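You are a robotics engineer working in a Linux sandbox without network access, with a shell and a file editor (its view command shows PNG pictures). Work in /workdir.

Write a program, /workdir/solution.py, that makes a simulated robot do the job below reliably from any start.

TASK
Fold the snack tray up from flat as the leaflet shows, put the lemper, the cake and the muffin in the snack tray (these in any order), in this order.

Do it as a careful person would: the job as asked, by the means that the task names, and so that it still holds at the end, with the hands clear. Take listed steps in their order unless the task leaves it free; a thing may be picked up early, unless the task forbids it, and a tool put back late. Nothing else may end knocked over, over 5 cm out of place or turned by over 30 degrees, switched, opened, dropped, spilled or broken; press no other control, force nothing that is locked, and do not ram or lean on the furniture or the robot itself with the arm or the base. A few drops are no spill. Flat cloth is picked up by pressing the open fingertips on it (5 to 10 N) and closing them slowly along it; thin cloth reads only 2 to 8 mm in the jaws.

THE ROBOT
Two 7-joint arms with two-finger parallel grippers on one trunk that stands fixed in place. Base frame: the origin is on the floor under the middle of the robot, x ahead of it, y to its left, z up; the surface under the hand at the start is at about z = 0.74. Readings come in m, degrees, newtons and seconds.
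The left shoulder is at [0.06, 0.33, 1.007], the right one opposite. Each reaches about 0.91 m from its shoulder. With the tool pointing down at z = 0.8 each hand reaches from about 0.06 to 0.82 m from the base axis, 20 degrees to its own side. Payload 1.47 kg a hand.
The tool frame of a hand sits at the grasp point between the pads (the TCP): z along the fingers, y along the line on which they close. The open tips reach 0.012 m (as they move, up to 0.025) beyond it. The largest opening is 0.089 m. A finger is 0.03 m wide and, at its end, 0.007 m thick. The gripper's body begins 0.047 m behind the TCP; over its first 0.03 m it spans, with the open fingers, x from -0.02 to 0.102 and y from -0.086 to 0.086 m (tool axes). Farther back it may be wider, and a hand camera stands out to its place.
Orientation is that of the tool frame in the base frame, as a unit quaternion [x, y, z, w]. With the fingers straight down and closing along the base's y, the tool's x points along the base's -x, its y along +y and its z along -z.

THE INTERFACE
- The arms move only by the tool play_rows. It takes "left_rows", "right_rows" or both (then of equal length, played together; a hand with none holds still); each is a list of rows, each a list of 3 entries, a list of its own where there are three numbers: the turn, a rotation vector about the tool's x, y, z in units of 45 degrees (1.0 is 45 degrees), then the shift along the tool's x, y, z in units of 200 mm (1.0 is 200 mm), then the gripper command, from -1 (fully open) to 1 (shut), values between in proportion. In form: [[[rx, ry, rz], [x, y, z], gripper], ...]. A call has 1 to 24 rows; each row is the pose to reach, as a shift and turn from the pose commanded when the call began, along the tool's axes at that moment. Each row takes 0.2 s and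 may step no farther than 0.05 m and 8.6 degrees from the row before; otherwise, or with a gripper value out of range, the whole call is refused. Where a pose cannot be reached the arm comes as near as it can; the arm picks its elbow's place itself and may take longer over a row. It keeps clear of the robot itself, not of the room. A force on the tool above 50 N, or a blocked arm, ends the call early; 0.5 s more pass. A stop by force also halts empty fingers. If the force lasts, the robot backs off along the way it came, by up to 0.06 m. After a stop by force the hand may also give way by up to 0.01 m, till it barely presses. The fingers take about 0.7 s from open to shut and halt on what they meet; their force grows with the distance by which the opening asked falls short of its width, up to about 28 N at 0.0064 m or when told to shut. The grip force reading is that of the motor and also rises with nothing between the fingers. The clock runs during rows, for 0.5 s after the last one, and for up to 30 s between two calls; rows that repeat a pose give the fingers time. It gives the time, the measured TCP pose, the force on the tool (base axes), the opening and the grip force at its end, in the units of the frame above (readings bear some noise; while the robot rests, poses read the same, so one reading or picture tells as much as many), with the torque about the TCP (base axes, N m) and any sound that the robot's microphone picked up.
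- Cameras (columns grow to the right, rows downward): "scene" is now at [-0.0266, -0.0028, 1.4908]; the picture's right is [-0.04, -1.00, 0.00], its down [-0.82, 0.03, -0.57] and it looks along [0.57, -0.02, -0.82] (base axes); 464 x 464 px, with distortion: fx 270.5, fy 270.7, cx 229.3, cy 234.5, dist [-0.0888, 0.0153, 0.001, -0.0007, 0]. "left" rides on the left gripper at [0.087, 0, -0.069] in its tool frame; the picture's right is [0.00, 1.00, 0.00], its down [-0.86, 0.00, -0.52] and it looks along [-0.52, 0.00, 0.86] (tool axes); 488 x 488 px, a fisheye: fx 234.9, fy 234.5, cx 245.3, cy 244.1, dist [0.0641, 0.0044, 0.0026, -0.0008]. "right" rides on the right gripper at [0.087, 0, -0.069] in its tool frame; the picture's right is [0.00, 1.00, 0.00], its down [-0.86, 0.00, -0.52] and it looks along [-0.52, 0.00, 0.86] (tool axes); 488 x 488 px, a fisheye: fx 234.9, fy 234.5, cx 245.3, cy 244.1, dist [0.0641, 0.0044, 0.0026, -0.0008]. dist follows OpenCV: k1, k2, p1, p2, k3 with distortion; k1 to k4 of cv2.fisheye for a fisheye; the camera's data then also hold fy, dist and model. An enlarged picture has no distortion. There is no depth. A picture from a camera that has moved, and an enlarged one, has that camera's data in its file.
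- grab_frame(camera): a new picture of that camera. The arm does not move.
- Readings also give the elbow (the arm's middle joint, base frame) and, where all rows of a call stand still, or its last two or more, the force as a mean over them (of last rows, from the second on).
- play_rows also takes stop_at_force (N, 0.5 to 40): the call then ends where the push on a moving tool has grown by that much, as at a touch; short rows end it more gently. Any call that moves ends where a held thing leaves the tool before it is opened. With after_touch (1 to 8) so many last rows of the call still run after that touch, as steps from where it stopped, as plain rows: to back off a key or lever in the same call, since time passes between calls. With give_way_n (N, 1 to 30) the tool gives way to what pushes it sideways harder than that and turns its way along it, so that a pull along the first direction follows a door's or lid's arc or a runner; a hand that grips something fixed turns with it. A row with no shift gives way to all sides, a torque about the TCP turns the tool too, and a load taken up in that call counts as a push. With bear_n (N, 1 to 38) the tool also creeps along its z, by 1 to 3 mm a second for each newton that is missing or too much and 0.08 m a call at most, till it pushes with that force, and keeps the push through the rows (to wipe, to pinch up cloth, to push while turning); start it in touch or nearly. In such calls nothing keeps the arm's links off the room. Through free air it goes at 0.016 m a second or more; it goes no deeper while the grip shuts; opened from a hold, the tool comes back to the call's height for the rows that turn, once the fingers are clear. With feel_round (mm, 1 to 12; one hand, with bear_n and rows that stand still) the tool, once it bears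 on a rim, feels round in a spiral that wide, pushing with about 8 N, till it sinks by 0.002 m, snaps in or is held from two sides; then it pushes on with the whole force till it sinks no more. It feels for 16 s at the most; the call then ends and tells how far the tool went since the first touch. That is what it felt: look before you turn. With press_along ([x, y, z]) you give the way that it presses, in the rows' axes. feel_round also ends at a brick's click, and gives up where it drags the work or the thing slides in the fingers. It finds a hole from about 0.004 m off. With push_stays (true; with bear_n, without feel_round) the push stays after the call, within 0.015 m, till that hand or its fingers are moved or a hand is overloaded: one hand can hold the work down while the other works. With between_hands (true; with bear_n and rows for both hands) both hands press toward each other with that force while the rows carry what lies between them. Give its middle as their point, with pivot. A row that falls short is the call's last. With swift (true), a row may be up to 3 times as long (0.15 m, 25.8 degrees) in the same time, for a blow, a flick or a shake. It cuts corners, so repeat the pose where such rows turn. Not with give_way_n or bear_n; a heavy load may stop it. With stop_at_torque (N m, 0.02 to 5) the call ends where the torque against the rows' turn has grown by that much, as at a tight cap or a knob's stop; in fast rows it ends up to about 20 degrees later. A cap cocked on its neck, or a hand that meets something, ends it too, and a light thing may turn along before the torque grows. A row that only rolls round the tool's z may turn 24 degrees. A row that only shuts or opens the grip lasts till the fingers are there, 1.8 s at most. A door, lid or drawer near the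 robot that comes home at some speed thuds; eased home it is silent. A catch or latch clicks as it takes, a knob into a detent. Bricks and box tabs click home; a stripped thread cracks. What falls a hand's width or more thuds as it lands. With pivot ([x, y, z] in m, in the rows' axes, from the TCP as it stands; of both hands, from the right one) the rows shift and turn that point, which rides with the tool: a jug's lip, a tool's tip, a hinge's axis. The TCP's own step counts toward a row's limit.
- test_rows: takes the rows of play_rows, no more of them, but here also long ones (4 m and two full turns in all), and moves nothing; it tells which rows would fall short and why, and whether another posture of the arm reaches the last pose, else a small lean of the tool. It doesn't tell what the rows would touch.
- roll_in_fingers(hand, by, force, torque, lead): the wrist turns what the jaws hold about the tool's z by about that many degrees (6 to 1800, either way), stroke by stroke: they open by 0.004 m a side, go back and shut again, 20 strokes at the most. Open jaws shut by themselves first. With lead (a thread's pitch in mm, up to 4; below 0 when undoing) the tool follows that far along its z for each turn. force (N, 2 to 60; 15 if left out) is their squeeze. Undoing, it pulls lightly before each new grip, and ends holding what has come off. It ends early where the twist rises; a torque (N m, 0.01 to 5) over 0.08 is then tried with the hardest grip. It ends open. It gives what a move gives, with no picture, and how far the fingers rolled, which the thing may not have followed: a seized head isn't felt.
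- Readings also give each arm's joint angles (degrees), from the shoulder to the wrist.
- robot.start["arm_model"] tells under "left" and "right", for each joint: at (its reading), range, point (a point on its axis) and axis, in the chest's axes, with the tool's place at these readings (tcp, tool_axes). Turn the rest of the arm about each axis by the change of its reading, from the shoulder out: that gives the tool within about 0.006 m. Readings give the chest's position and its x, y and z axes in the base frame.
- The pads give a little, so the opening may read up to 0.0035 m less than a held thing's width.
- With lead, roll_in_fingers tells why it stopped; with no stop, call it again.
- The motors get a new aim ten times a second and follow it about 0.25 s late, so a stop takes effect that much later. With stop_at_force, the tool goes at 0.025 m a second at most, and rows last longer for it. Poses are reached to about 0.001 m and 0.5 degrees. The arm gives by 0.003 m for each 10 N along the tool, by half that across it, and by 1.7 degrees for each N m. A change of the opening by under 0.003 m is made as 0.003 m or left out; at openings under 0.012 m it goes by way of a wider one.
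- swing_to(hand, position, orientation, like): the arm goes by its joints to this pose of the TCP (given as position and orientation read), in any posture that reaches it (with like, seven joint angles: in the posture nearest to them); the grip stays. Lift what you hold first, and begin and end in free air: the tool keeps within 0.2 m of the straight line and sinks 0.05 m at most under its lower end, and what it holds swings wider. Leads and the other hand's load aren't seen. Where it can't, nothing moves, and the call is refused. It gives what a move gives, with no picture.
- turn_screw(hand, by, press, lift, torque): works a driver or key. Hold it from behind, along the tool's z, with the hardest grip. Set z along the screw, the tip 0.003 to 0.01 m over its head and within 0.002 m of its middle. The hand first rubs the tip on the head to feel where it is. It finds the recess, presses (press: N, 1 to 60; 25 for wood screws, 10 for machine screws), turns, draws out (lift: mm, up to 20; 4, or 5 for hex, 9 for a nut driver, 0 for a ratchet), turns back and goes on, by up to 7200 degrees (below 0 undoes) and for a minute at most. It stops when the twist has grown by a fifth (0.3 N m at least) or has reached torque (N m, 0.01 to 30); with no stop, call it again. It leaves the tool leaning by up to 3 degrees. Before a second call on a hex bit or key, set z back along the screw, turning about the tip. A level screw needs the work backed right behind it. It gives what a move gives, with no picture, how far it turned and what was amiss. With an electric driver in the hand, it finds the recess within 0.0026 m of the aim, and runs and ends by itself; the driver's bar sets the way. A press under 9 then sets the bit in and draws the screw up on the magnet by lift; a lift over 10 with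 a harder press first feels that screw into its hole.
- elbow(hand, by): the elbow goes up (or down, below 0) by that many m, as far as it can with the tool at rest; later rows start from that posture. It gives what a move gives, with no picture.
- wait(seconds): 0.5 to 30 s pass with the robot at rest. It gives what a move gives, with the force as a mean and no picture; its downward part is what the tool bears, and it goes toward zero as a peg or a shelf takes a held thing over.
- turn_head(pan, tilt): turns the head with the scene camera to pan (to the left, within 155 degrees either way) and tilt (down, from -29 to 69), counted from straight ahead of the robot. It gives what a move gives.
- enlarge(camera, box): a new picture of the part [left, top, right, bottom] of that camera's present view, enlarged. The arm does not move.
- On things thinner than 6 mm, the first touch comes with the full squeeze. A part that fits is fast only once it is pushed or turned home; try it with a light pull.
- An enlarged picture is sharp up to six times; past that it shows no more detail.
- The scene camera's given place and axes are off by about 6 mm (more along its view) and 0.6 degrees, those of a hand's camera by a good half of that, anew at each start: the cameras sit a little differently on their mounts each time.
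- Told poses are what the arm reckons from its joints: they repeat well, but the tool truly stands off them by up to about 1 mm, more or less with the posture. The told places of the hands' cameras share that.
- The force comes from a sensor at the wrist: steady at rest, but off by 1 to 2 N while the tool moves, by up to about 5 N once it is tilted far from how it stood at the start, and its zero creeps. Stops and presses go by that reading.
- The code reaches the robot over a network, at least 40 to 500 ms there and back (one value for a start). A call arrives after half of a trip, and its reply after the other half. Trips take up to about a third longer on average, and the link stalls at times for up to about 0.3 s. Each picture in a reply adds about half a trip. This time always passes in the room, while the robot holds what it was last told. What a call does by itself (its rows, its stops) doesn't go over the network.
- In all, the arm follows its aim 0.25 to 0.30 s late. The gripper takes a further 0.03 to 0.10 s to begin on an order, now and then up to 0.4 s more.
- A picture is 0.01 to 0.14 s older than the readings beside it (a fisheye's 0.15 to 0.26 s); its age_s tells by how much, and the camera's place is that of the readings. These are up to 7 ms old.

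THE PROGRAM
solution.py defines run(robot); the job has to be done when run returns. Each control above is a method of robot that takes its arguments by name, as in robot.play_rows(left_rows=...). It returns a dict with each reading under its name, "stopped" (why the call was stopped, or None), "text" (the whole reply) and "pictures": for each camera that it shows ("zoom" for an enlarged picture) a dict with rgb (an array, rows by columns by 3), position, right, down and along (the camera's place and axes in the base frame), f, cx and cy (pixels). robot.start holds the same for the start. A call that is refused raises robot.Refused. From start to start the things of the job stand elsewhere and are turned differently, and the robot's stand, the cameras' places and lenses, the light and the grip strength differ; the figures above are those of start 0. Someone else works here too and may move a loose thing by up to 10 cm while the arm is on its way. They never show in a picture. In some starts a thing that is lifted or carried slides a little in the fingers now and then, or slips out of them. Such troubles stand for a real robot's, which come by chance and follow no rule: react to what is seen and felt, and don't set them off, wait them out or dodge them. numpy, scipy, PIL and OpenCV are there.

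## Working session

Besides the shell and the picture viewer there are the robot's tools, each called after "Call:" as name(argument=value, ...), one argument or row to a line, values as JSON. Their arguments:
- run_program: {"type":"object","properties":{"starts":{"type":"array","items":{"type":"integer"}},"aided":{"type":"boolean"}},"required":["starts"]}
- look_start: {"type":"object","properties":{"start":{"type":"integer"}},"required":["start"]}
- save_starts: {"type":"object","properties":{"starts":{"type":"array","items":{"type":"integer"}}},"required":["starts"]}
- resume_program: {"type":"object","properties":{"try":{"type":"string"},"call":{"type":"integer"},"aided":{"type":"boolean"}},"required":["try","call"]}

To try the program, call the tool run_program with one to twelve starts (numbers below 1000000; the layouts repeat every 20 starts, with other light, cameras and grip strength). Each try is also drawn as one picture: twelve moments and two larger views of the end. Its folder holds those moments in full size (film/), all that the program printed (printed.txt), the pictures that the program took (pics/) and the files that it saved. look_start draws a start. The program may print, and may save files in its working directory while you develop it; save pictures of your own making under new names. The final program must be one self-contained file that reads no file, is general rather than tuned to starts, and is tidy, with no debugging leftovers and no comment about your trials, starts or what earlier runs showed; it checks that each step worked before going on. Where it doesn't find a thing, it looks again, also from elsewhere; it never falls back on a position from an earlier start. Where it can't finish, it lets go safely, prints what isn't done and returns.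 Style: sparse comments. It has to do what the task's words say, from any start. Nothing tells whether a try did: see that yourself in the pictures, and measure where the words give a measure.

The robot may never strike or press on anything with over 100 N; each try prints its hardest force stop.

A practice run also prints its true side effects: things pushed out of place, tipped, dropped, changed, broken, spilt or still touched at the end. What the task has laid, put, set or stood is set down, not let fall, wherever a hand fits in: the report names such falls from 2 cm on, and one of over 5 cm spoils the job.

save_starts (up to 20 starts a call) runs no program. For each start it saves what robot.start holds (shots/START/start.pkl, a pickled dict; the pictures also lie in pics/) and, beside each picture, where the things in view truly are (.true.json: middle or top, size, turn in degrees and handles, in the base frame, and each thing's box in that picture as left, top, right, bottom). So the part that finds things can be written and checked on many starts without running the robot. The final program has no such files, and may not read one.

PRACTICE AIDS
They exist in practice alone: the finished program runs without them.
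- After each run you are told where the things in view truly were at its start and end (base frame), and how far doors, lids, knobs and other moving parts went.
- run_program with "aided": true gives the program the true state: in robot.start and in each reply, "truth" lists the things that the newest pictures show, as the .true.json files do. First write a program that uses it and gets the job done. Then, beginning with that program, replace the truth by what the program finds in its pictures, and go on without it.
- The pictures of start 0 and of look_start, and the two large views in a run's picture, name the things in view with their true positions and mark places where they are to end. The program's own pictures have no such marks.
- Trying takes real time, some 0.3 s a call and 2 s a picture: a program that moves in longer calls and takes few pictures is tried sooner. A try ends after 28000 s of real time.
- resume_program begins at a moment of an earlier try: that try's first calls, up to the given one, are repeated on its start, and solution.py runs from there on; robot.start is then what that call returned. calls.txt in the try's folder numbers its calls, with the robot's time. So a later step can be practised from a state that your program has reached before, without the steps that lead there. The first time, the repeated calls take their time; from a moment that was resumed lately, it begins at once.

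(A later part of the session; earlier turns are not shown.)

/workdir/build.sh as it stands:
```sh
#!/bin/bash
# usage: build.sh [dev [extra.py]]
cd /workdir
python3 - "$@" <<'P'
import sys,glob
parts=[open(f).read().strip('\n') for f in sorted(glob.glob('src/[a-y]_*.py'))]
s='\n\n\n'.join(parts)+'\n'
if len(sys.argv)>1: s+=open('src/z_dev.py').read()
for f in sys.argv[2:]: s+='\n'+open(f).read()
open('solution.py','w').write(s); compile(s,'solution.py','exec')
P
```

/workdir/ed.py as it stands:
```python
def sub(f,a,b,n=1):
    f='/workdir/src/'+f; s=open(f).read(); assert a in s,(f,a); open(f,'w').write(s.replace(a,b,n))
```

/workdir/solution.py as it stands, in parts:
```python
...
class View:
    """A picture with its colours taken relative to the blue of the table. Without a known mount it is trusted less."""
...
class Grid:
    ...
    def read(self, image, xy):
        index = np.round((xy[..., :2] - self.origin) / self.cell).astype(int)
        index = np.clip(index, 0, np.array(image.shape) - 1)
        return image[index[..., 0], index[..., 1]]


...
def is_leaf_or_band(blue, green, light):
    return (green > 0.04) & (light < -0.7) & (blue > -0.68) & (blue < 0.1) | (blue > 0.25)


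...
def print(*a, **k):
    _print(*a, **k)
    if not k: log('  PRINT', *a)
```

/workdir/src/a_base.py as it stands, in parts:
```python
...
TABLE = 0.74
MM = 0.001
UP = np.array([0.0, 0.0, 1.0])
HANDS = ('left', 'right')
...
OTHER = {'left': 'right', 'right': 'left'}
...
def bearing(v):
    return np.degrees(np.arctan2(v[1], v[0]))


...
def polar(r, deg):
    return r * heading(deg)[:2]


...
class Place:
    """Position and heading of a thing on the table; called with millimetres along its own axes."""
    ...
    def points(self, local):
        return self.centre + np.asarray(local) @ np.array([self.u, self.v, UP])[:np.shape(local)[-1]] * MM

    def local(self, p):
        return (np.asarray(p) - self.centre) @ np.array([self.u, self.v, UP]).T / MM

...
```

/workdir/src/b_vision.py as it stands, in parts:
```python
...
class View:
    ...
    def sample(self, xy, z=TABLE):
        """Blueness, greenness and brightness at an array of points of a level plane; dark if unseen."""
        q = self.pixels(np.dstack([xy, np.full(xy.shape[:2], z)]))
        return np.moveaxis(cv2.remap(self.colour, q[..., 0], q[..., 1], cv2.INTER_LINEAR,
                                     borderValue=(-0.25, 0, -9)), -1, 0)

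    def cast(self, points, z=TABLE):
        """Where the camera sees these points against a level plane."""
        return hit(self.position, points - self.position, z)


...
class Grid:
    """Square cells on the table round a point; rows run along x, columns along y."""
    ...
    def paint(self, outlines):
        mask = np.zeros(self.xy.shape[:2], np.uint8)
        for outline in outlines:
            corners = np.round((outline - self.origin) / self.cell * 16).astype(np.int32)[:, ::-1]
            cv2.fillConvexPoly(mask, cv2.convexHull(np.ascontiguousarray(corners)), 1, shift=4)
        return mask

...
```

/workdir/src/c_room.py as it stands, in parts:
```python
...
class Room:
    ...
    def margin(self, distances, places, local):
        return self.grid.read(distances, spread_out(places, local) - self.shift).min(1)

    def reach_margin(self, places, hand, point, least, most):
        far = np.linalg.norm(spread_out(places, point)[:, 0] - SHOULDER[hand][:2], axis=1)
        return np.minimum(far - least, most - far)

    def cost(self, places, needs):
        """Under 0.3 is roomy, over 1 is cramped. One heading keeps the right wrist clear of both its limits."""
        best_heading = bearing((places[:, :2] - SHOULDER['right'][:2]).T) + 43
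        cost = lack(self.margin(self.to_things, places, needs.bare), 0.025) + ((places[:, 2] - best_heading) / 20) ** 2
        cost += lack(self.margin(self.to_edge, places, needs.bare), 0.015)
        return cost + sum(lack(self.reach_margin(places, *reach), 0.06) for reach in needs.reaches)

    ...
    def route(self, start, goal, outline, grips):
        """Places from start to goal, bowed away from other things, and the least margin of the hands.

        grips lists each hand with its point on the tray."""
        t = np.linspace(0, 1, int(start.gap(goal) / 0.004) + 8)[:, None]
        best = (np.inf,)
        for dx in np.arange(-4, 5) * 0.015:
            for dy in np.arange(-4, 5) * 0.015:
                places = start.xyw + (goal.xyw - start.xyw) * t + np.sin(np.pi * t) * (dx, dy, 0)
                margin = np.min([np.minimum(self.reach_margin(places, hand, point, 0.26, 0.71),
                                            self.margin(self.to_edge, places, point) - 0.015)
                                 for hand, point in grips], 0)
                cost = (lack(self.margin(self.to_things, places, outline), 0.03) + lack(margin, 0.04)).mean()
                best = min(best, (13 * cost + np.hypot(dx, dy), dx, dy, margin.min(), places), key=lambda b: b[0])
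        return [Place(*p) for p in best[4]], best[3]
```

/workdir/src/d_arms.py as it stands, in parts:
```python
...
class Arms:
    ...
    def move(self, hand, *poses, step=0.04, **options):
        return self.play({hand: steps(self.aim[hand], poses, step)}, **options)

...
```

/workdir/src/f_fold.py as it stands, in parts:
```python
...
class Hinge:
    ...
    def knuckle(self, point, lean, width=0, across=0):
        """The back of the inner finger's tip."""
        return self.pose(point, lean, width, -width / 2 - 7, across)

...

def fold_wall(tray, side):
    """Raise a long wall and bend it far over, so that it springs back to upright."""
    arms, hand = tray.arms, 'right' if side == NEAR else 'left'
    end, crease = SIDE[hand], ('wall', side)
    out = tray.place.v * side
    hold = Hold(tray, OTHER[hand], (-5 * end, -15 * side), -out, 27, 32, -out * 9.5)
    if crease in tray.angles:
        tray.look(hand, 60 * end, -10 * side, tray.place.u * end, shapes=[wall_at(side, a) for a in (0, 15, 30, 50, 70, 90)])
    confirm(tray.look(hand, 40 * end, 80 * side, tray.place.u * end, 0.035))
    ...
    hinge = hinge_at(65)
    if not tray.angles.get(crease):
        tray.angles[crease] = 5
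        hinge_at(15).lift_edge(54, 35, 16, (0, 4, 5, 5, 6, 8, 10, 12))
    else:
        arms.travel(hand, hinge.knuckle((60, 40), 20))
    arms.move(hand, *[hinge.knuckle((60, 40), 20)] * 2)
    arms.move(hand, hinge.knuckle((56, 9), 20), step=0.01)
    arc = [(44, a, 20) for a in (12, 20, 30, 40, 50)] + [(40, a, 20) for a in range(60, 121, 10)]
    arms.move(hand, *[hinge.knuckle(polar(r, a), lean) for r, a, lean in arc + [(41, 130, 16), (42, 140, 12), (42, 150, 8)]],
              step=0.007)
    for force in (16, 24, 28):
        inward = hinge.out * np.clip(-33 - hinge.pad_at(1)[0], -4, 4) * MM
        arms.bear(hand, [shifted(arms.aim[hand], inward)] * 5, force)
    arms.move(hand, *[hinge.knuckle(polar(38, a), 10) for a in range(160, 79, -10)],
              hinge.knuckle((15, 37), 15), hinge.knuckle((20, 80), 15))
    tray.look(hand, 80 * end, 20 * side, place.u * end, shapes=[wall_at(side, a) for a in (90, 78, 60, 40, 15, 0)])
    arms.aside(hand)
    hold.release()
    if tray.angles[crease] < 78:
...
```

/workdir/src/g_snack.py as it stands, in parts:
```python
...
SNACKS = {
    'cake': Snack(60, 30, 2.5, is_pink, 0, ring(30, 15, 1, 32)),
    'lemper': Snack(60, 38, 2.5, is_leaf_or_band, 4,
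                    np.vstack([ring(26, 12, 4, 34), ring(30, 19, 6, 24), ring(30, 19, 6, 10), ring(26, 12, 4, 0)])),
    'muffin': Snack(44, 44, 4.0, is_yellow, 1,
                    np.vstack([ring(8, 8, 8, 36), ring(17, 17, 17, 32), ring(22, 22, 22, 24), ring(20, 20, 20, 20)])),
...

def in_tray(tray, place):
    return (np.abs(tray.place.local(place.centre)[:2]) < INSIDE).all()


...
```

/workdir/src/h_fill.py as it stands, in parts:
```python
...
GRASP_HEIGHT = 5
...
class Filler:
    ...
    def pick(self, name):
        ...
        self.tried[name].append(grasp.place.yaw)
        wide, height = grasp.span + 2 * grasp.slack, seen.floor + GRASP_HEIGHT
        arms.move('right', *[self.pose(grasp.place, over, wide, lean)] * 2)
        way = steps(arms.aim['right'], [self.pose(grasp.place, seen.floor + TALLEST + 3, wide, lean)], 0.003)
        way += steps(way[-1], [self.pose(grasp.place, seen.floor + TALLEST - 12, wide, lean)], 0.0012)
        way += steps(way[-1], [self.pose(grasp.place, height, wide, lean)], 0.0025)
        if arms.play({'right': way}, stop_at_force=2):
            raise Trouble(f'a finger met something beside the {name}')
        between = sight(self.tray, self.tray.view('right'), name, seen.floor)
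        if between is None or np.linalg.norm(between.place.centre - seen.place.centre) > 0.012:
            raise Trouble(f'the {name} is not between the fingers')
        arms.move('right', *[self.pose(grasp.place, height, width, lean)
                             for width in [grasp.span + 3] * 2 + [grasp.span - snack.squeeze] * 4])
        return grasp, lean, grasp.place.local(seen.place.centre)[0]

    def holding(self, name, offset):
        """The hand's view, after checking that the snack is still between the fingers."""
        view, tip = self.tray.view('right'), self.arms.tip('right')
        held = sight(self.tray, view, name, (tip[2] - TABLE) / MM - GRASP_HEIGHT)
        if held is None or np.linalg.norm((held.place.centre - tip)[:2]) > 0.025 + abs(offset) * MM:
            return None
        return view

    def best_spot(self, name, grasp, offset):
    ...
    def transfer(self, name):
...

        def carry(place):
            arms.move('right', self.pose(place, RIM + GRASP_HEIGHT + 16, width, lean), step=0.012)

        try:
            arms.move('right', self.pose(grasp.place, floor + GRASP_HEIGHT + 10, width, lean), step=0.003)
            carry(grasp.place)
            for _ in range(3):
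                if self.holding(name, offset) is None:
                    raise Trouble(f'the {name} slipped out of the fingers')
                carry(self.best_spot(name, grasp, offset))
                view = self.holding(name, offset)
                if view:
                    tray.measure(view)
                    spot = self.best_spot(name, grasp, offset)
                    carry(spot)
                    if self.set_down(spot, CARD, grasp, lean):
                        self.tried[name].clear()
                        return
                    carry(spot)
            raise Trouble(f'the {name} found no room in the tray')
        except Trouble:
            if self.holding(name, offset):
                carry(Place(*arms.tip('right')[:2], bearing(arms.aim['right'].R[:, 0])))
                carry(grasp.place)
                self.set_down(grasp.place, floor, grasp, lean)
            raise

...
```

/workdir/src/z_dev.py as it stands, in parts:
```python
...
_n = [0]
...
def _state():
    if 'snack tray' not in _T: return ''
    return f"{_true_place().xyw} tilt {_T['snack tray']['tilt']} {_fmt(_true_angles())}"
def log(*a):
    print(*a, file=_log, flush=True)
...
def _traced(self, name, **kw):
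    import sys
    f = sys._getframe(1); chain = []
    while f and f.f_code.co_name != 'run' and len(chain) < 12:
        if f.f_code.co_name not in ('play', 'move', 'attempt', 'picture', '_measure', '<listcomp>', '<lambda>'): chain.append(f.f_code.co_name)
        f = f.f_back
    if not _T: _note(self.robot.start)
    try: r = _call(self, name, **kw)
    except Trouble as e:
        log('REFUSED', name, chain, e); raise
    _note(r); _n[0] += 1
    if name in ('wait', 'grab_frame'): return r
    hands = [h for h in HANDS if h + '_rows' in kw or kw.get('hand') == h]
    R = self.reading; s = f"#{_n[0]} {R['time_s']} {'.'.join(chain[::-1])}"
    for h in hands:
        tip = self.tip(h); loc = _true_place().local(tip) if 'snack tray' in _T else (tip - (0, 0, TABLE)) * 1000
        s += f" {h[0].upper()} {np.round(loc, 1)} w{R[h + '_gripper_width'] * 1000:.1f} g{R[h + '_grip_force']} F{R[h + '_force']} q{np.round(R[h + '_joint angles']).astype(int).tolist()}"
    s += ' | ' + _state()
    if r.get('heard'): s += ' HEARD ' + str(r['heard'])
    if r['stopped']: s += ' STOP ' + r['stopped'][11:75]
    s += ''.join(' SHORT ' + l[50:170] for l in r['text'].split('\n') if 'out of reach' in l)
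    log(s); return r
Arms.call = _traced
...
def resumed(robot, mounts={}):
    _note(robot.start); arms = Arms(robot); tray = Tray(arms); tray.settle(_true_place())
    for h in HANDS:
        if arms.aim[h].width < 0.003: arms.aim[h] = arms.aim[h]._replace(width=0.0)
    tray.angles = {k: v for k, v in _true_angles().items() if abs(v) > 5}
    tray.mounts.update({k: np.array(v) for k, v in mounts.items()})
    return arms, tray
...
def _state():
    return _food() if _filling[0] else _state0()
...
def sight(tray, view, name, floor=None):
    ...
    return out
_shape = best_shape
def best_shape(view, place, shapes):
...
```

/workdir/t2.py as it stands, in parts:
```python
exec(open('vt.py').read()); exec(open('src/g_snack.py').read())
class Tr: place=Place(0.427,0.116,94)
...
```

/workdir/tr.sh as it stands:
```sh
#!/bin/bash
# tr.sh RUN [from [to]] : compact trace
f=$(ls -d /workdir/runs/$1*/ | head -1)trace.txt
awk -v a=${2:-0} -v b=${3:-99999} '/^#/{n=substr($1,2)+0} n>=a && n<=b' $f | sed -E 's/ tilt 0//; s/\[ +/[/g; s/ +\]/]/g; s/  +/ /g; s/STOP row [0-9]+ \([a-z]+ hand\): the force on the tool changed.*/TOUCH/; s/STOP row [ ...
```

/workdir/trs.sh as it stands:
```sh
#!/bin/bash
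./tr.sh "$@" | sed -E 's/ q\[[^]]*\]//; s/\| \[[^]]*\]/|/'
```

```bash
cd /workdir && for s in 1 5 10 14; do echo == $s; grep -n -B1 "PRINT" runs/055_start$s/trace.txt | grep -E "#|PRINT" | cut -c1-110; done
```

```text
== 1
321:  PRINT Trying again: the lemper is not between the fingers.
363:  PRINT Trying again: the lemper is not between the fingers.
400-#429 928.6 aside R [-265.1   77.4  148.6] w59.5 g0.1 F[-0.2, -0.4, 0.4] q[21, -11, 14, 138, 3, 52, -47] | 
401:  PRINT The tray is folded and the snacks are in it.
== 5
13-#19 28.4 work.prepare.shift_blank.land.lower L [175.4 -83.   13.8] w13.6 g0.1 F[-1.4, 0.5, 0.5] q[-11, 32, 
14:  PRINT Trouble with the near wall: the left hand did not land where it should.
385-#416 762.7 back_off.aside R [-260.8   90.7  149.1] w59.6 g0.1 F[0.4, -0.5, 0.3] q[25, -10, 11, 137, 2, 52,
386:  PRINT The tray is folded and the snacks are in it.
== 10
66-#85 179.3 work.fold_wall.release.rise L [  4.4 -13.1  86.8] w0.0 g22.6 F[-0.3, 0.1, -1.0] q[6, 11, 7, 128, 
67:  PRINT Trouble with the near wall: the wall does not stand.
406-#436 979.6 back_off.aside R [-270.9  114.3  148.5] w59.8 g0.0 F[-0.3, -0.7, 0.9] q[30, -16, 0, 144, 0, 52,
407:  PRINT The tray is folded and the snacks are in it.
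== 14
163-#184 407.9 work.fold_end.lift_edge.bear R [-179.4   -2.2   29.7] w30.0 g0.1 F[0.4, -0.7, 0.4] q[40, 28, 7,
164:  PRINT Trouble with the right end: stopped in row 5 (left hand): the force on the tool passed its limit a
354:  PRINT Trying again: the lemper is not between the fingers.
396:  PRINT Trying again: the lemper is not between the fingers.
410:  PRINT Trying again: the lemper is not between the fingers.
445-#473 994.9 back_off.aside R [-267.1   72.2  148.4] w59.6 g0.1 F[0.4, -1.1, 0.2] q[45, -11, -10, 139, -2, 5
446:  PRINT The tray is folded and the snacks are in it.
```

```bash
cd /workdir && ./trs.sh 055_start5 7 20 | cut -c1-140; echo; ./tr.sh 055_start10 48 86 | sed -E 's/ L [-0-9]+\/[-0-9]+ [0-9\/]+ R.*//' | cut -c1-190; echo;  ./tr.sh 055_start14 168 190 | sed -E 's/ W .* R / R /' | cut -c1-230
```

```text
#7 12.5 work.prepare.survey.look.travel L [0.7 -4.5 104.] w0.0 F[0.1,-0.1,-0.1] | W 0/0 L 0/0 0/0/0 R 0/0 0/0/-0
 FIT @9 err [-0.7 -2.5] 0.3 agree 0.98 moved 3.5 seen W 0/0 L 0/0 0/0/0 R 0/0 0/0/0 | W 0/0 L 0/0 0/0/0 R 0/0 0/0/-0
#10 16.1 work.prepare.shift_blank.travel L [175.2 -83.5 90.1] w14.1 F[0.2,0.1,0.1] | W 0/0 L 0/0 0/0/0 R 0/0 0/0/-0
#11 19.5 work.prepare.shift_blank.travel.turn_for.aside R [-285.4 -25.2 158.1] w88.9 F[0.1,0.0,0.3] | W 0/0 L 0/0 0/0/0 R 0/0 0/0/-0
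#12 21.4 work.prepare.shift_blank.travel.turn_for.swing R [-286.3 -25.9 157.7] w88.9 F[0.2,-0.1,-0.1] | W 0/0 L 0/0 0/0/0 R 0/0 0/0/-0
#13 23.0 work.prepare.shift_blank.travel R [-175.4 78.1 90.1] w13.6 F[0.4,-0.4,0.2] | W 0/0 L 0/0 0/0/0 R 0/0 0/0/-0
 FIT @17 err [0.8 -1.3] -0.0 agree 0.99 moved 2.3 seen W 0/0 L 0/0 0/0/0 R 0/0 0/0/0 | W 0/0 L 0/0 0/0/0 R 0/0 0/0/-0
#18 27.3 work.prepare.shift_blank L [174.9 -83.4 14.6] w14.1 F[-1.6,-0.4,2.5] | W 0/0 L 0/0 0/0/0 R 0/0 0/0/-0
#19 28.4 work.prepare.shift_blank.land.lower L [175.4 -83. 13.8] w13.6 F[-1.4,0.5,0.5] | W 0/0 L 0/0 0/0/0 R 0/0 0/0/0 TOUCH
 PRINT Trouble with the near wall: the left hand did not land where it should.

#49 100.1 work.prepare.calibrate.aside L [274.4 113.3 145.] w0.0 F[-0.2,0.3,-0.3] q[-30,-24,15,150,8,54,108] | [0.502 0.141 92.] W 0/0
 MOUNTS err [-1.3 1.2] 0.1 [0.5008 0.1397 92.0786] agree 0.98 {'left': [2.88,-1.91,7.4,0.05,-0.06,0.08],'right': [0.23,-0.82,0.92,-0.07,0.13,0.29]}
#50 103.9 work.wall.__init__.travel.turn_for.swing L [274. 112.6 146.3] w0.0 F[-0.3,0.2,-0.4] q[-13,-24,-2,150,-1,54,8] | [0.502 0.141 92.] W 0/0
#51 107.7 work.wall.__init__.travel L [4.1 -14.7 16.3] w0.0 F[-0.2,0.3,-0.4] q[5,20,9,128,46,33,-24] | [0.502 0.141 92.] W 0/0
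#52 110.0 work.wall.__init__.land.lower L [4.1 -14.8 5.] w0.0 F[0.0,0.1,0.7] q[5,22,9,128,47,31,-26] | [0.502 0.141 92.] W 0/0
#53 112.2 work.wall.__init__.bear L [4.1 -15.3 3.3] w0.0 F[-12.9,4.3,32.8] q[4,23,10,128,48,31,-27] | [0.503 0.141 92.] W 0/0
#54 114.3 work.wall.__init__.slide.bear L [4.6 -15. 3.4] w0.0 F[8.7,-2.5,32.5] q[4,22,11,129,51,29,-30] | [0.502 0.141 92.] W 0/0
#55 115.9 work.wall.__init__.slide.bear L [4.7 -15. 3.3] w0.0 F[8.7,0.1,31.1] q[4,22,11,129,51,29,-30] | [0.502 0.141 92.] W 0/0
#56 118.2 work.wall.look.travel R [-41.4 81.7 105.] w34.7 F[-0.5,0.3,-0.2] q[50,23,0,103,0,54,138] | [0.502 0.141 92.] W 0/0
 FIT @58 err [-1. 1.8] 0.1 agree 0.93 moved 0.7 seen W 0/0
#59 122.7 work.wall.lift_edge.travel R [-16.3 94.4 16.] w34.7 F[-0.1,-0.2,-0.1] q[56,31,-2,109,-8,36,148] | [0.502 0.141 92.] W 0/0
#60 125.0 work.wall.lift_edge.land.lower R [-15.7 94.6 3.1] w34.7 F[0.1,-0.6,0.4] q[56,32,-2,109,-8,34,148] | [0.502 0.141 92.] W 0/0
#61 127.6 work.wall.lift_edge R [-15.8 86.8 3.4] w36.0 F[-5.9,-1.5,1.6] q[55,33,-2,108,-7,35,146] | [0.502 0.141 92.] W 0/0
#62 129.4 work.wall.lift_edge.bear R [-16. 86.2 2.9] w36.7 F[-10.4,-4.1,4.3] q[55,33,-2,107,-7,36,146] | [0.502 0.141 92.] W 0/0
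#63 131.3 work.wall.lift_edge.bear R [-15.9 85.8 3.3] w37.4 F[-15.3,-1.2,4.3] q[55,33,-2,108,-7,35,146] | [0.502 0.141 92.] W 0/0
#64 133.3 work.wall.lift_edge.bear R [-16. 85.7 3.4] w37.4 F[-15.6,0.2,0.6] q[55,33,-2,108,-7,35,147] | [0.502 0.141 92.] W 0/0
#65 135.3 work.wall.lift_edge.bear R [-16.1 85.4 7.] w37.4 F[-15.4,0.5,-0.5] q[55,33,-2,108,-7,36,147] | [0.502 0.141 92.] W 4/0
#66 137.3 work.wall.lift_edge.bear R [-16.2 84.8 9.9] w37.4 F[-15.2,-0.5,-1.0] q[56,33,-2,107,-7,36,147] | [0.502 0.141 92.] W 8/0
#67 139.3 work.wall.lift_edge.bear R [-16.1 83.8 14.5] w37.4 F[-15.6,-0.5,-1.3] q[55,32,-2,107,-7,36,147] | [0.502 0.141 92.] W 13/0
#68 141.3 work.wall.lift_edge.bear R [-16.2 81.8 21.1] w38.5 F[-17.7,-2.0,0.5] q[57,31,-4,109,-9,35,149] | [0.502 0.141 92.] W 20/0
#69 143.4 work.wall.lift_edge.bear R [-16.1 76.9 31.4] w38.1 F[-16.8,-1.8,4.3] q[58,30,-5,109,-11,34,150] | [0.502 0.141 92.] W 34/0
#70 145.3 work.wall.lift_edge.bear R [-16.1 69. 41.7] w37.4 F[-14.2,-1.5,8.5] q[59,29,-7,110,-13,34,152] | [0.502 0.141 92.] W 49/0
#71 148.6 work.wall.lift_edge R [-20.9 92.2 32.1] w35.3 F[-0.2,-0.2,0.0] q[63,27,-8,114,-15,31,157] | [0.502 0.141 92.] W 21/0
#72 150.1 work.wall R [-65.7 125.9 39.] w0.0 F[0.2,-0.2,-0.1] q[71,17,-16,130,-28,24,169] | [0.502 0.141 92.] W 21/0
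#73 151.9 work.wall R [-65.4 121.3 8.4] w0.0 F[-0.1,-0.3,0.0] q[70,22,-16,129,-29,20,170] | [0.502 0.141 92.] W 21/0
#74 157.5 work.wall R [-64.9 30.7 21.1] w0.0 F[-0.1,-0.4,0.6] q[50,31,-5,108,-4,35,138] | [0.502 0.141 93.] W 22/0
#75 159.4 work.wall.bear R [-64.1 26. 2.8] w0.0 F[-5.8,-5.9,17.0] q[51,34,-5,108,-5,33,138] | [0.502 0.141 93.] W 22/0
#76 161.4 work.wall.bear R [-63.8 25.9 2.7] w0.0 F[-7.3,-8.5,23.7] q[51,34,-6,108,-5,33,138] | [0.502 0.141 93.] W 22/0
#77 163.5 work.wall.bear R [-63.7 25.7 2.6] w0.0 F[-9.2,-10.2,27.7] q[51,34,-6,108,-5,33,138] | [0.502 0.141 93.] W 22/0
#78 167.1 work.wall R [-66. 87.5 64.1] w0.0 F[0.1,-0.1,0.0] q[63,18,-12,122,-14,31,152] | [0.502 0.141 93.] W 22/0
#79 168.6 work.wall.look.travel R [-81.6 24.6 89.8] w0.0 F[-0.1,-0.5,-0.2] q[48,27,-7,100,4,54,128] | [0.502 0.141 93.] W 22/0
 FIT @81 err [-0.6 1.4] -0.7 agree 0.58 moved 0.8 seen W 90/0
 SHAPE @81 [-3860,-2683,-1177,0,-72,-290]
 FIT @81 err [-0.7 1.3] -0.7 agree 0.91 moved 0.8 seen W 33/0
#82 174.0 work.wall.aside R [-263.1 135. 145.9] w0.0 F[-0.2,-0.3,-0.1] q[44,-14,-11,141,-3,52,133] | [0.502 0.141 93.] W 22/0
#83 176.1 work.wall.release.slide.bear L [4.3 -14.3 3.3] w0.0 F[-13.6,5.5,33.4] q[4,23,10,128,48,31,-27] | [0.504 0.141 92.] W 22/0
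#84 177.7 work.wall.release.rise L [4.4 -14.8 4.7] w0.0 F[1.0,0.1,2.6] q[5,22,10,128,47,31,-26] | [0.503 0.141 92.] W 22/0
#85 179.3 work.wall.release.rise L [4.4 -13.1 86.8] w0.0 F[-0.3,0.1,-1.0] q[6,11,7,128,39,41,-16] | [0.503 0.141 92.] W 22/0
 PRINT Trouble with the near wall: the wall does not stand.

#168 372.9 work.end.__init__.land.lower L [43.4 -1.4 8.6] w0.0 F[-0.2,-0.3,0.7] q[-6,8,0,145,40,36,50] | [0.435 0.262 90.] R 81/81 0/0/0 TOUCH
#169 375.1 work.end.__init__.bear L [43.1 -1.3 8.] w0.0 F[-10.4,-1.7,27.4] q[-6,9,0,144,40,36,50] | [0.435 0.262 90.] R 81/81 0/0/-0
#170 376.8 work.end.__init__.slide.bear L [43.1 -1.2 8.] w0.0 F[0.2,-5.7,27.5] q[-6,8,0,145,41,34,48] | [0.435 0.262 90.] R 81/81 0/0/-0
#171 378.2 work.end.__init__.slide.bear L [43.1 -1.2 8.] w0.0 F[-0.5,-2.3,27.5] q[-6,8,0,146,41,34,49] | [0.435 0.262 90.] R 81/81 0/0/-0
#172 384.7 work.end.look.travel.turn_for.swing R [-271.4 55. 145.7] w0.0 F[0.6,-0.6,-0.1] q[42,1,3,126,0,53,-132] | [0.435 0.262 90.] R 81/81 0/0/-0
#173 387.3 work.end.look.travel R [-163. -1.9 104.7] w30.0 F[0.4,-0.7,0.0] q[46,25,3,100,-2,55,-130] | [0.435 0.262 90.] R 81/81 0/0/-0
 FIT @175 err [-1.8 -0.7] 0.3 agree 0.96 moved 0.6 seen R 81/81 0/0/-0
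#176 391.6 work.end.lift_edge.travel R [-193.3 -1.5 16.8] w30.0 F[0.3,-0.5,0.4] q[40,27,6,116,4,32,-139] | [0.435 0.262 90.] R 81/81 0/0/-0
#177 393.9 work.end.lift_edge.land.lower R [-193.3 -1.9 3.1] w30.0 F[0.4,-0.4,0.6] q[39,29,6,116,4,31,-139] | [0.435 0.262 90.] R 81/81 0/0/0 TOUCH
#178 396.6 work.end.lift_edge R [-183.6 -1.7 2.9] w31.2 F[-1.7,-6.9,2.7] q[40,30,6,114,3,32,-138] | [0.435 0.262 90.] R 81/81 0/0/-0
#179 398.3 work.end.lift_edge.bear R [-183.4 -1.8 2.9] w31.2 F[-2.4,-8.5,3.7] q[40,30,6,113,3,32,-137] | [0.435 0.262 90.] R 81/81 0/0/-0
#180 400.2 work.end.lift_edge.bear R [-183.2 -1.8 5.4] w31.2 F[1.4,-8.0,0.1] q[40,30,6,114,3,32,-137] | [0.435 0.262 90.] R 81/81 0/1/1
#181 402.2 work.end.lift_edge.bear R [-182.9 -1.9 10.] w31.2 F[0.3,-7.5,0.4] q[40,29,6,114,4,32,-138] | [0.435 0.262 90.] R 81/81 1/3/3
#182 404.1 work.end.lift_edge.bear R [-181.6 -1.9 15.7] w31.2 F[0.2,-8.4,1.0] q[40,29,6,113,3,34,-138] | [0.435 0.262 90.] R 81/81 2/6/6
#183 406.1 work.end.lift_edge.bear R [-178.2 -1.8 25.7] w31.6 F[0.2,-8.7,2.0] q[40,28,7,113,4,35,-138] | [0.435 0.262 90.] R 81/81 2/11/11
#184 407.9 work.end.lift_edge.bear R [-179.4 -2.2 29.7] w30.0 F[0.4,-0.7,0.4] q[40,28,7,112,3,35,-137] | [0.435 0.267 90.] R 81/81 0/0/0 STOP row 5 (left hand): the force on the tool passed its limit at 50 
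 PRINT Trouble with the right end: stopped in row 5 (left hand): the force on the tool passed its limit at 50 N (the readings are from after the stop); the commanded pose is now the measured one.
#186 410.8 work.back_off.aside.rise R [-180.7 -1.3 45.3] w30.0 F[0.3,-0.4,0.3] q[40,26,7,112,3,37,-137] | [0.436 0.267 90.] R 81/81 0/0/-0
#187 413.0 work.back_off.aside.rise R [-180. -2.1 85.2] w30.0 F[0.7,-0.6,0.4] q[39,22,8,111,3,43,-136] | [0.435 0.267 90.] R 81/81 0/0/-0
#188 414.7 work.back_off.aside R [-276.4 55.6 144.5] w30.0 F[0.7,-0.9,0.0] q[38,1,7,126,0,53,-136] | [0.435 0.267 90.] R 81/81 0/0/-0
#189 416.2 work.back_off.aside.rise L [39.1 -1.5 22.2] w0.0 F[-0.6,-0.4,-0.1] q[-6,6,0,146,39,36,52] | [0.435 0.267 90.] R 81/81 0/0/-0
#190 417.4 work.back_off.aside.rise L [39.5 -1.3 88.] w0.0 F[-0.7,-0.5,0.4] q[-6,-5,-1,145,30,46,60] | [0.435 0.267 90.] R 81/81 0/0/-0
```

View /workdir/runs/055_start19/fit_015.jpg

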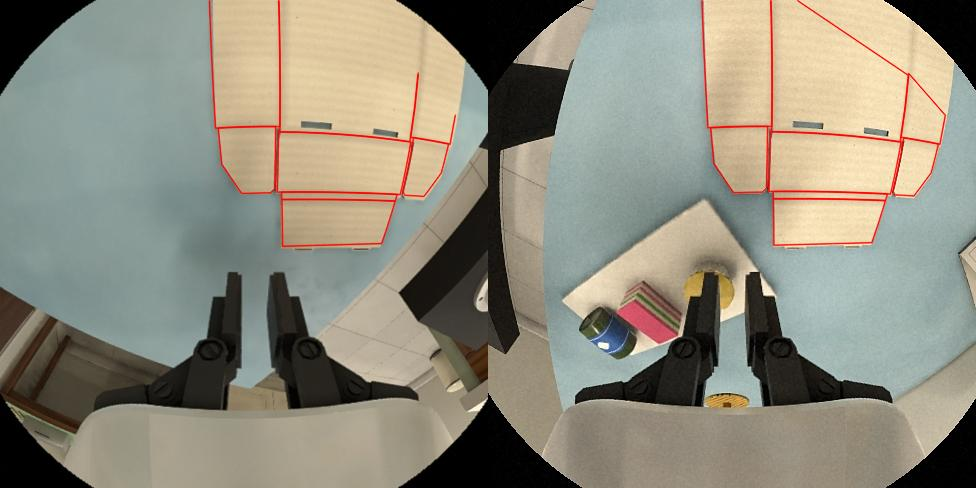

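```bash
cd /workdir && ./trs.sh 055_start1 343 385 | grep -E "SIGHT.*(lem|none)|PRINT|pick" | cut -c1-190 | head -40; ls runs/055_start1 | grep see | tr '\n' ' '; ls runs/055_start5 | head -8
```

```text
 SIGHT @356 lem f9 m0.88 err [2.1 -1.9] -1
#357 784.9 work.fill._fill.fill.transfer.pick.travel R [-249.2 -30.8 55.3] w59.5 F[-0.1,0.1,0.5] | cak[428,158,19]y-175t0 lem[334,-109,26]y10t0 muf[485,-75,27]y-78t0
 SIGHT @359 lem f9 m0.63 err [5.2 -7.9] 20
#360 788.5 work.fill._fill.fill.transfer.pick R [-251.4 -31.7 55.1] w59.5 F[-0.1,-0.2,0.5] | cak[428,158,19]y-175t0 lem[334,-109,26]y10t0 muf[485,-75,27]y-78t0
#361 794.3 work.fill._fill.fill.transfer.pick R [-250.9 -30.8 13.7] w59.5 F[0.0,-0.2,0.3] | cak[428,158,19]y-175t0 lem[334,-109,26]y10t0 muf[485,-75,27]y-78t0
#364 798.9 work.fill._fill.fill.transfer.pick R [-250.6 -31.8 13.7] w40.6 F[-0.2,0.3,1.0] | cak[428,158,19]y-175t0 lem[334,-109,26]y10t0 muf[486,-76,27]y-77t0
#382 837.4 work.fill._fill.fill.transfer.pick.travel R [-268.2 121. 55.9] w51.8 F[0.0,-0.3,0.5] | cak[428,158,19]y-175t0 lem[334,-109,26]y10t0 muf[433,116,21]y-11t0
 SIGHT @384 lem f9 m0.91 err [1.4 -1.3] 1
#385 841.1 work.fill._fill.fill.transfer.pick R [-268.3 121.4 54.8] w51.8 F[-0.2,-0.1,0.8] | cak[428,158,19]y-175t0 lem[334,-109,26]y10t0 muf[433,116,21]y-11t0
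see_301.jpg see_304.jpg see_307.jpg see_312.jpg see_316.jpg see_321.jpg see_324.jpg see_334.jpg see_339.jpg see_343.jpg see_350.jpg see_353.jpg see_356.jpg see_359.jpg see_363.jpg see_368.jpg see_371.jpg see_381.jpg see_384.jpg see_388.jpg see_395.jpg see_398.jpg see_401.jpg see_404.jpg see_408.jpg see_413.jpg see_417.jpg see_427.jpg calls.txt
film.png
fit_006.jpg
fit_009.jpg
fit_017.jpg
fit_032.jpg
fit_035.jpg
fit_043.jpg
```

View /workdir/runs/055_start5/fit_017.jpg

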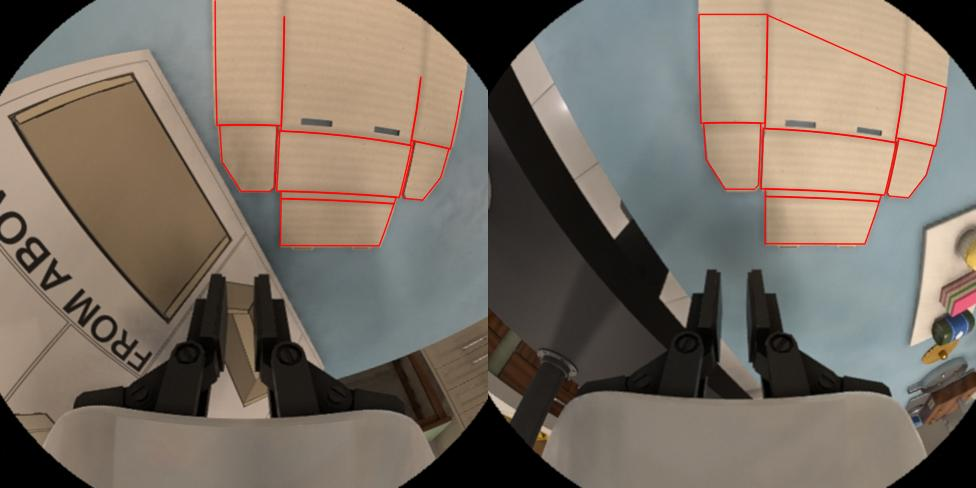

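```bash
cd /workdir && ./trs.sh 055_start1 335 346 | cut -c1-150;  ./trs.sh 055_start1 385 390 | cut -c1-150; ./trs.sh 055_start14 395 450 | grep -E "SIGHT.*(lem|none)|PRINT" ; python3 - <<'E'
from PIL import Image
fs=['055_start1/see_339','055_start1/see_343','055_start1/see_384','055_start1/see_388','055_start1/see_404','055_start1/see_408']
ims=[Image.open(f'runs/{f}.jpg').crop((100,130,400,430)) for f in fs]
W=Image.new('RGB',(900,600))
for i,im in enumerate(ims): W.paste(im,((i//2)*300,(i%2)*300))
W.resize((1200,800)).save('v/m.png')
E
```

```text
#335 744.5 work.fill._fill.fill.transfer.pick.travel.turn_for.aside R [-263.8 77.3 150.2] w59.5 F[0.0,-0.2,0.3] | cak[428,158,19]y-175t0 lem[334,-109,
#336 748.0 work.fill._fill.fill.transfer.pick.travel.turn_for.swing R [-263.8 76. 149.1] w59.5 F[-0.2,-0.2,0.5] | cak[428,158,19]y-175t0 lem[334,-109,
#337 750.2 work.fill._fill.fill.transfer.pick.travel R [-261.6 119.6 55.3] w51.5 F[0.1,0.1,0.7] | cak[428,158,19]y-175t0 lem[334,-109,26]y10t0 muf[485
 SIGHT @339 lem f9 m0.93 err [0.9 0.1] 0
 SIGHT @339 muf f9 m0.96 err [-0.7 -0.7] 0
#340 753.9 work.fill._fill.fill.transfer.pick R [-266.1 121.5 55.2] w51.5 F[-0.2,-0.2,0.5] | cak[428,158,19]y-175t0 lem[334,-109,26]y10t0 muf[485,-75,
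#341 759.7 work.fill._fill.fill.transfer.pick R [-266.5 121.2 13.7] w51.5 F[-0.1,-0.2,0.6] | cak[428,158,19]y-175t0 lem[334,-109,26]y10t0 muf[485,-75,
 SIGHT @343 lem f9 m0.87 err [-1.7 13.3] 1 inhand [13.3 -1.]
 PRINT Trying again: the lemper is not between the fingers.
#345 764.8 work.fill._fill.fill.back_off.aside.rise R [-266.5 121.2 28.4] w51.5 F[-0.3,-0.3,0.5] | cak[428,158,19]y-175t0 lem[334,-109,26]y10t0 muf[48
#346 766.2 work.fill._fill.fill.back_off.aside.rise R [-266.4 121.3 88.9] w51.5 F[-0.3,-0.2,0.3] | cak[428,158,19]y-175t0 lem[334,-109,26]y10t0 muf[48
#385 841.1 work.fill._fill.fill.transfer.pick R [-268.3 121.4 54.8] w51.8 F[-0.2,-0.1,0.8] | cak[428,158,19]y-175t0 lem[334,-109,26]y10t0 muf[433,116,
#386 846.9 work.fill._fill.fill.transfer.pick R [-268.2 121.5 13.8] w51.8 F[-0.1,0.0,0.8] | cak[428,158,19]y-175t0 lem[334,-109,26]y10t0 muf[433,116,2
 SIGHT @388 lem f9 m0.86 err [-1.7 13.] 1 inhand [14.7 -0.1]
 PRINT Trying again: the lemper is not between the fingers.
#390 851.9 work.fill._fill.fill.back_off.aside.rise R [-268.4 122. 28.1] w51.8 F[0.0,0.0,0.6] | cak[428,158,19]y-175t0 lem[334,-109,26]y10t0 muf[433,1
 SIGHT @416 lem f9 m0.82 err [0.2 2.1] -9
 SIGHT @419 lem f9 m0.93 err [1. -2.6] -1
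 SIGHT @423 lem f9 m0.81 err [8.8 10.3] 7 inhand [14.5 -1.7]
 PRINT Trying again: the lemper is not between the fingers.
 SIGHT @430 lem f9 m0.81 err [0.7 1.6] -9
 SIGHT @433 lem f9 m0.93 err [1. -2.7] -0
 SIGHT @437 lem f9 m0.85 err [10.4 9.5] 0 inhand [15.4 0.7]
 PRINT Trying again: the lemper is not between the fingers.
 SIGHT @444 lem f9 m0.82 err [0.4 1.9] -12
 SIGHT @449 lem f9 m0.90 err [2.1 -1.1] -0
```

View /workdir/v/m.png

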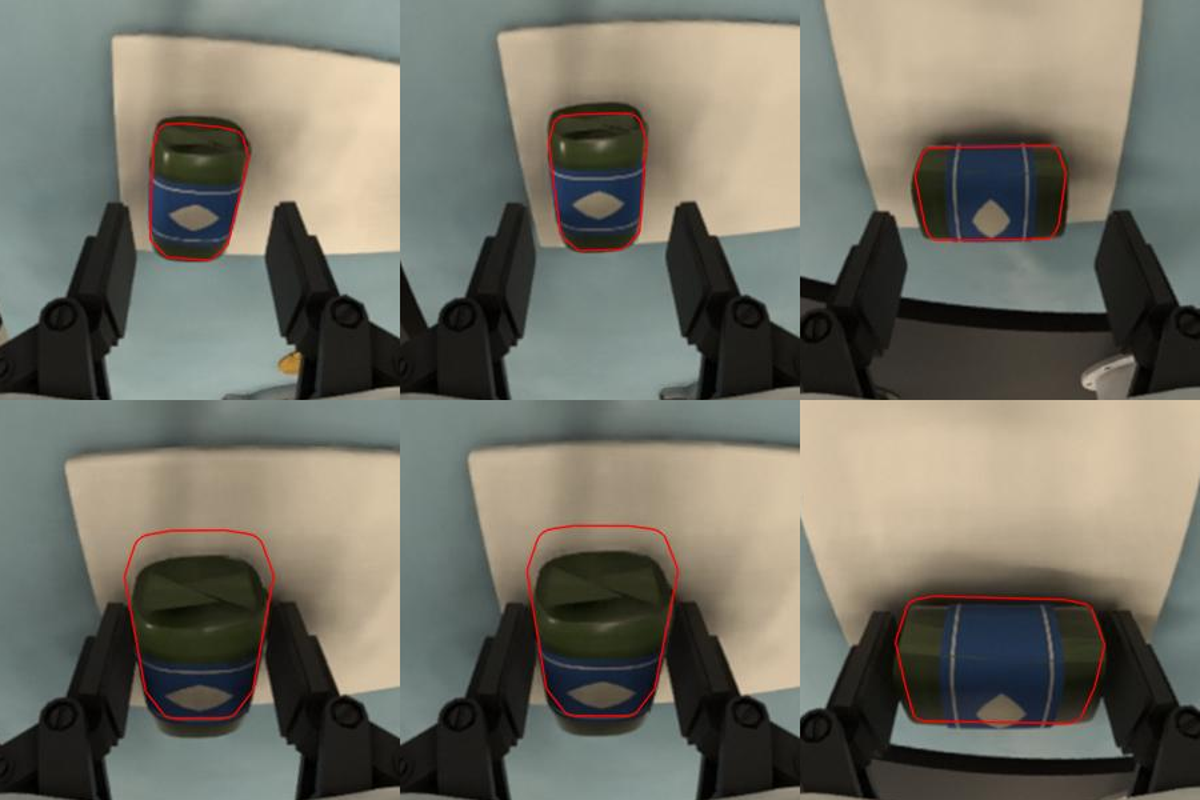

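```bash
cd /workdir && cat vt.py | head -30; python3 - <<'E'
import numpy as np, cv2
from PIL import Image
exec(open('solution.py').read().split('# ---- development hooks')[0])
ims=[]
for f in ['055_start1/see_343','055_start1/see_350','055_start14/see_423','055_start14/see_437','055_start2/see_'+sorted(x[4:7] for x in __import__('os').listdir('runs/055_start2') if x.startswith('see'))[-4]]:
    rgb=np.array(Image.open(f'runs/{f}.jpg'))
    v=View(dict(rgb=rgb,right=[1,0,0],down=[0,1,0],along=[0,0,1],position=[0,0,0]))
    c=v.colour
    print(f,[ (y,np.round(c[y,250].astype(float),2).tolist()) for y in (270,300,375,378,380)], rgb[376,250])
    m=is_leaf_or_band(*np.moveaxis(c,-1,0))
    a=np.clip(rgb*1.6,0,255).astype(np.uint8)[180:420,130:370]; ims.append(np.vstack([a,np.dstack([m*255]*3).astype(np.uint8)[180:420,130:370]]))
Image.fromarray(np.hstack(ims)).save('v/m.png')
E
```

```text
import json, glob, pickle, time, sys
from PIL import Image
for f in ('a_base','b_vision','c_room'):
    try: exec(open(f'/workdir/src/{f}.py').read())
    except FileNotFoundError: pass
np.set_printoptions(suppress=True, precision=4, linewidth=200)
def load(f):
    d=json.load(open(f.replace('.png','.json')))
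    d={k:(np.array(v) if isinstance(v,list) else v) for k,v in d.items()}
    d['rgb']=np.array(Image.open(f).convert('RGB')); return d
def truth(s):
    T={}
    for f in glob.glob(f'/workdir/shots/{s}/pics/*.true.json'):
        for t in json.load(open(f))['things']: T[t['name']]=t
    return T
def draw(view,place,angles,scale=1.0):
    im=cv2.resize(view.pic['rgb'],None,fx=scale,fy=scale,interpolation=cv2.INTER_CUBIC)
    for c in panels(angles):
        n=len(c)//2; P=place.points((c[:n]+c[n:])/2)
        P=np.vstack([np.linspace(P[i],P[(i+1)%n],8) for i in range(n)])
        q=view.pixels(P); q=(q[q[:,0]>-90]+0.5)*scale-0.5
        if len(q): cv2.polylines(im,[np.round(q*16).astype(np.int32)],False,(255,0,0),1,cv2.LINE_AA,4)
    return im
def sheet(ims,cols,out='/workdir/v/a.png'):
    ims=list(ims); ims+= [np.zeros_like(ims[0])]*(-len(ims)%cols)
    Image.fromarray(np.vstack([np.hstack(ims[i:i+cols]) for i in range(0,len(ims),cols)])).save(out)
055_start1/see_343 [(270, [-0.44, 0.14, -1.07]), (300, [-0.44, 0.17, -1.09]), (375, [-0.33, -0.02, -1.19]), (378, [-0.44, 0.05, -1.14]), (380, [-0.08, 0.11, -1.01])] [42 39 22]
055_start1/see_350 [(270, [-0.5, -0.02, -0.39]), (300, [-0.0, -0.01, -0.09]), (375, [0.02, 0.02, 0.02]), (378, [-0.02, 0.01, 0.04]), (380, [0.0, 0.0, 0.04])] [128 147 141]
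055_start14/see_423 [(270, [-0.39, 0.11, -1.35]), (300, [-0.4, 0.19, -1.32]), (375, [0.03, 0.0, -0.2]), (378, [0.03, 0.0, -0.19]), (380, [0.03, 0.0, -0.18])] [ 83 102 106]
055_start14/see_437 [(270, [-0.37, 0.09, -1.37]), (300, [-0.44, 0.21, -1.31]), (375, [0.05, 0.02, -0.18]), (378, [0.04, 0.02, -0.18]), (380, [0.04, 0.01, -0.16])] [ 96 120 124]
055_start2/see_398 [(270, [-0.36, -0.01, -0.65]), (300, [-1.08, 0.18, -0.47]), (375, [0.02, 0.0, -0.23]), (378, [0.02, -0.0, -0.22]), (380, [0.01, -0.0, -0.22])] [ 85 107 120]
```

View /workdir/v/m.png

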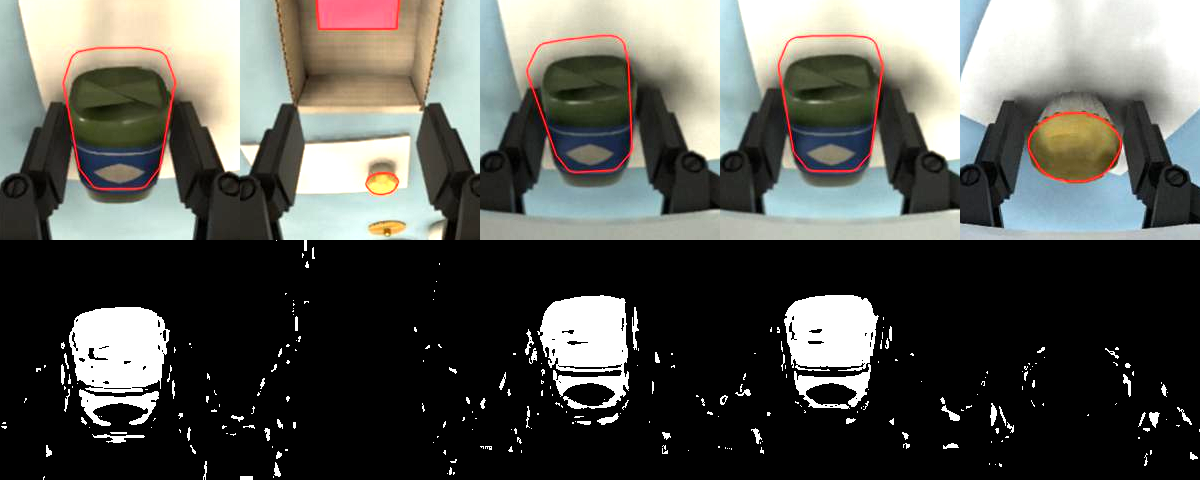

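```bash
cd /workdir && python3 - <<'E'
from ed import sub
sub('c_room.py','''                margin = np.min([np.minimum(self.reach_margin(places, hand, point, 0.26, 0.71),
                                            self.margin(self.to_edge, places, point) - 0.015)
                                 for hand, point in grips], 0)
''','''                margin = np.min([self.hand_margin(places, *grip) for grip in grips], 0)
''')
sub('c_room.py','''    def cost(self, places, needs):''','''    def hand_margin(self, places, hand, point):
        return np.min([self.reach_margin(places, hand, point, 0.26, 0.71), self.margin(self.to_edge, places, point) - 0.015,
                       self.margin(self.to_things, places, point) - 0.035], 0)

    def cost(self, places, needs):''')
sub('f_fold.py','''    arc = [(44, a, 20) for a in (12, 20, 30, 40, 50)] + [(40, a, 20) for a in range(60, 121, 10)]
    arms.move(hand, *[hinge.knuckle(polar(r, a), lean) for r, a, lean in arc + [(41, 130, 16), (42, 140, 12), (42, 150, 8)]],
              step=0.007)
''','''    arms.move(hand, *[hinge.knuckle(polar(r, angle), lean) for r, angle, lean in WALL_ARC], step=0.007)
''')
sub('f_fold.py','''def fold_wall(tray, side):''','''# Radius, angle and lean of the finger that carries a wall over.
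WALL_ARC = [(44, 12, 20), (43, 20, 20), (41, 30, 20), (39, 40, 20), *[(38, angle, 20) for angle in range(50, 111, 10)],
            (39, 120, 20), (40, 130, 16), (41, 140, 12), (42, 150, 8)]


def fold_wall(tray, side):''')
sub('g_snack.py','''def in_tray(tray, place):''','''def cover(view, name, place, floor):
    """The share of a snack's expected outline that shows its colours."""
    snack, level, grid = SNACKS[name], TABLE + (floor + 24) * MM, Grid(place.centre, 0.08, MM)
    inside = grid.paint([view.cast(place.points(snack.shape + UP * floor), level)]) > 0
    return snack.colours(*view.sample(grid.xy, level))[inside].mean()


def in_tray(tray, place):''')
sub('h_fill.py','''        if between is None or np.linalg.norm(between.place.centre - seen.place.centre) > 0.012:
''','''        if between is None or (np.abs(grasp.place.local(between.place.centre) - middle) > (22, 9, 1)).any():
''')
sub('h_fill.py','''        between = sight(self.tray, self.tray.view('right'), name, seen.floor)
''','''        between, middle = sight(self.tray, self.tray.view('right'), name, seen.floor), grasp.place.local(seen.place.centre)
''')
sub('h_fill.py','''        return grasp, lean, grasp.place.local(seen.place.centre)[0]
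''','''        return grasp, lean, middle[0]
''')
sub('h_fill.py','''    def holding(self, name, offset):
        """The hand's view, after checking that the snack is still between the fingers."""
        view, tip = self.tray.view('right'), self.arms.tip('right')
        held = sight(self.tray, view, name, (tip[2] - TABLE) / MM - GRASP_HEIGHT)
        if held is None or np.linalg.norm((held.place.centre - tip)[:2]) > 0.025 + abs(offset) * MM:
            return None
        return view
''','''    def hand_place(self):
        return Place(*self.arms.tip('right')[:2], bearing(self.arms.aim['right'].R[:, 0]))

    def holding(self, name, grasp, offset):
        """The hand's view if the snack is still between the fingers, else None."""
        view, hand = self.tray.view('right'), self.hand_place()
        place = Place(*hand(offset, 0)[:2], hand.yaw + 90 * (grasp.span != SNACKS[name].width))
        floor = (self.arms.tip('right')[2] - TABLE) / MM - GRASP_HEIGHT
        return view if cover(view, name, place, floor) > 0.35 else None
''')
sub('h_fill.py','self.holding(name, offset)','self.holding(name, grasp, offset)',5)
sub('h_fill.py',"carry(Place(*arms.tip('right')[:2], bearing(arms.aim['right'].R[:, 0])))","carry(self.hand_place())")
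sub('z_dev.py',"_shape = best_shape","""_cover = cover
def cover(view, name, place, floor):
    out = _cover(view, name, place, floor); log(f'  COVER @{_n[0]} {name} {out:.2f}')
    _Image.fromarray(view.pic['rgb']).save(f'hold_{_n[0]:03d}.jpg'); return out
_shape = best_shape""")
sub('z_dev.py',"    s += ' | ' + _state()\n","""    s += ' | ' + _state()
    for h in HANDS:
        if h not in hands and np.linalg.norm(R[h + '_force']) > 6:
            s += f" OTHER {np.round(self.tip(h) * 1000, 1)} F{R[h + '_force']} q{np.round(R[h + '_joint angles']).astype(int).tolist()}"
""")
E
sed -i 's/s\/ tilt 0\/\/;/s\/ tilt 0\/\/; s\/ OTHER[^HS]*\/ \/;/' tr.sh; cat tr.sh | tail -1 | cut -c1-200
sed -n 180,186p runs/055_start14/calls.txt
cat > e.py <<'E'
def run(robot):
    arms,tray=resumed(robot)
    def show(r):
        log('  ', r['time_s'], r['left_position'], r['left_force'], r['left_moment'], r['left_joint angles'], r['left_elbow'], r['right_force'], r['right_elbow'])
    show(robot.start)
    for _ in range(16):
        show(robot.wait(seconds=0.5))
E
./build.sh dev e.py
```

```text
awk -v a=${2:-0} -v b=${3:-99999} '/^#/{n=substr($1,2)+0} n>=a && n<=b' $f | sed -E 's/ tilt 0//; s/ OTHER[^HS]*/ /; s/\[ +/[/g; s/ +\]/]/g; s/  +/ /g; s/STOP row [0-9]+ \([a-z]+ hand\): the force on 
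180 400.2 s play_rows
181 402.2 s play_rows
182 404.1 s play_rows
183 406.1 s play_rows
184 407.9 s play_rows
185 409.3 s wait
186 410.8 s play_rows
```

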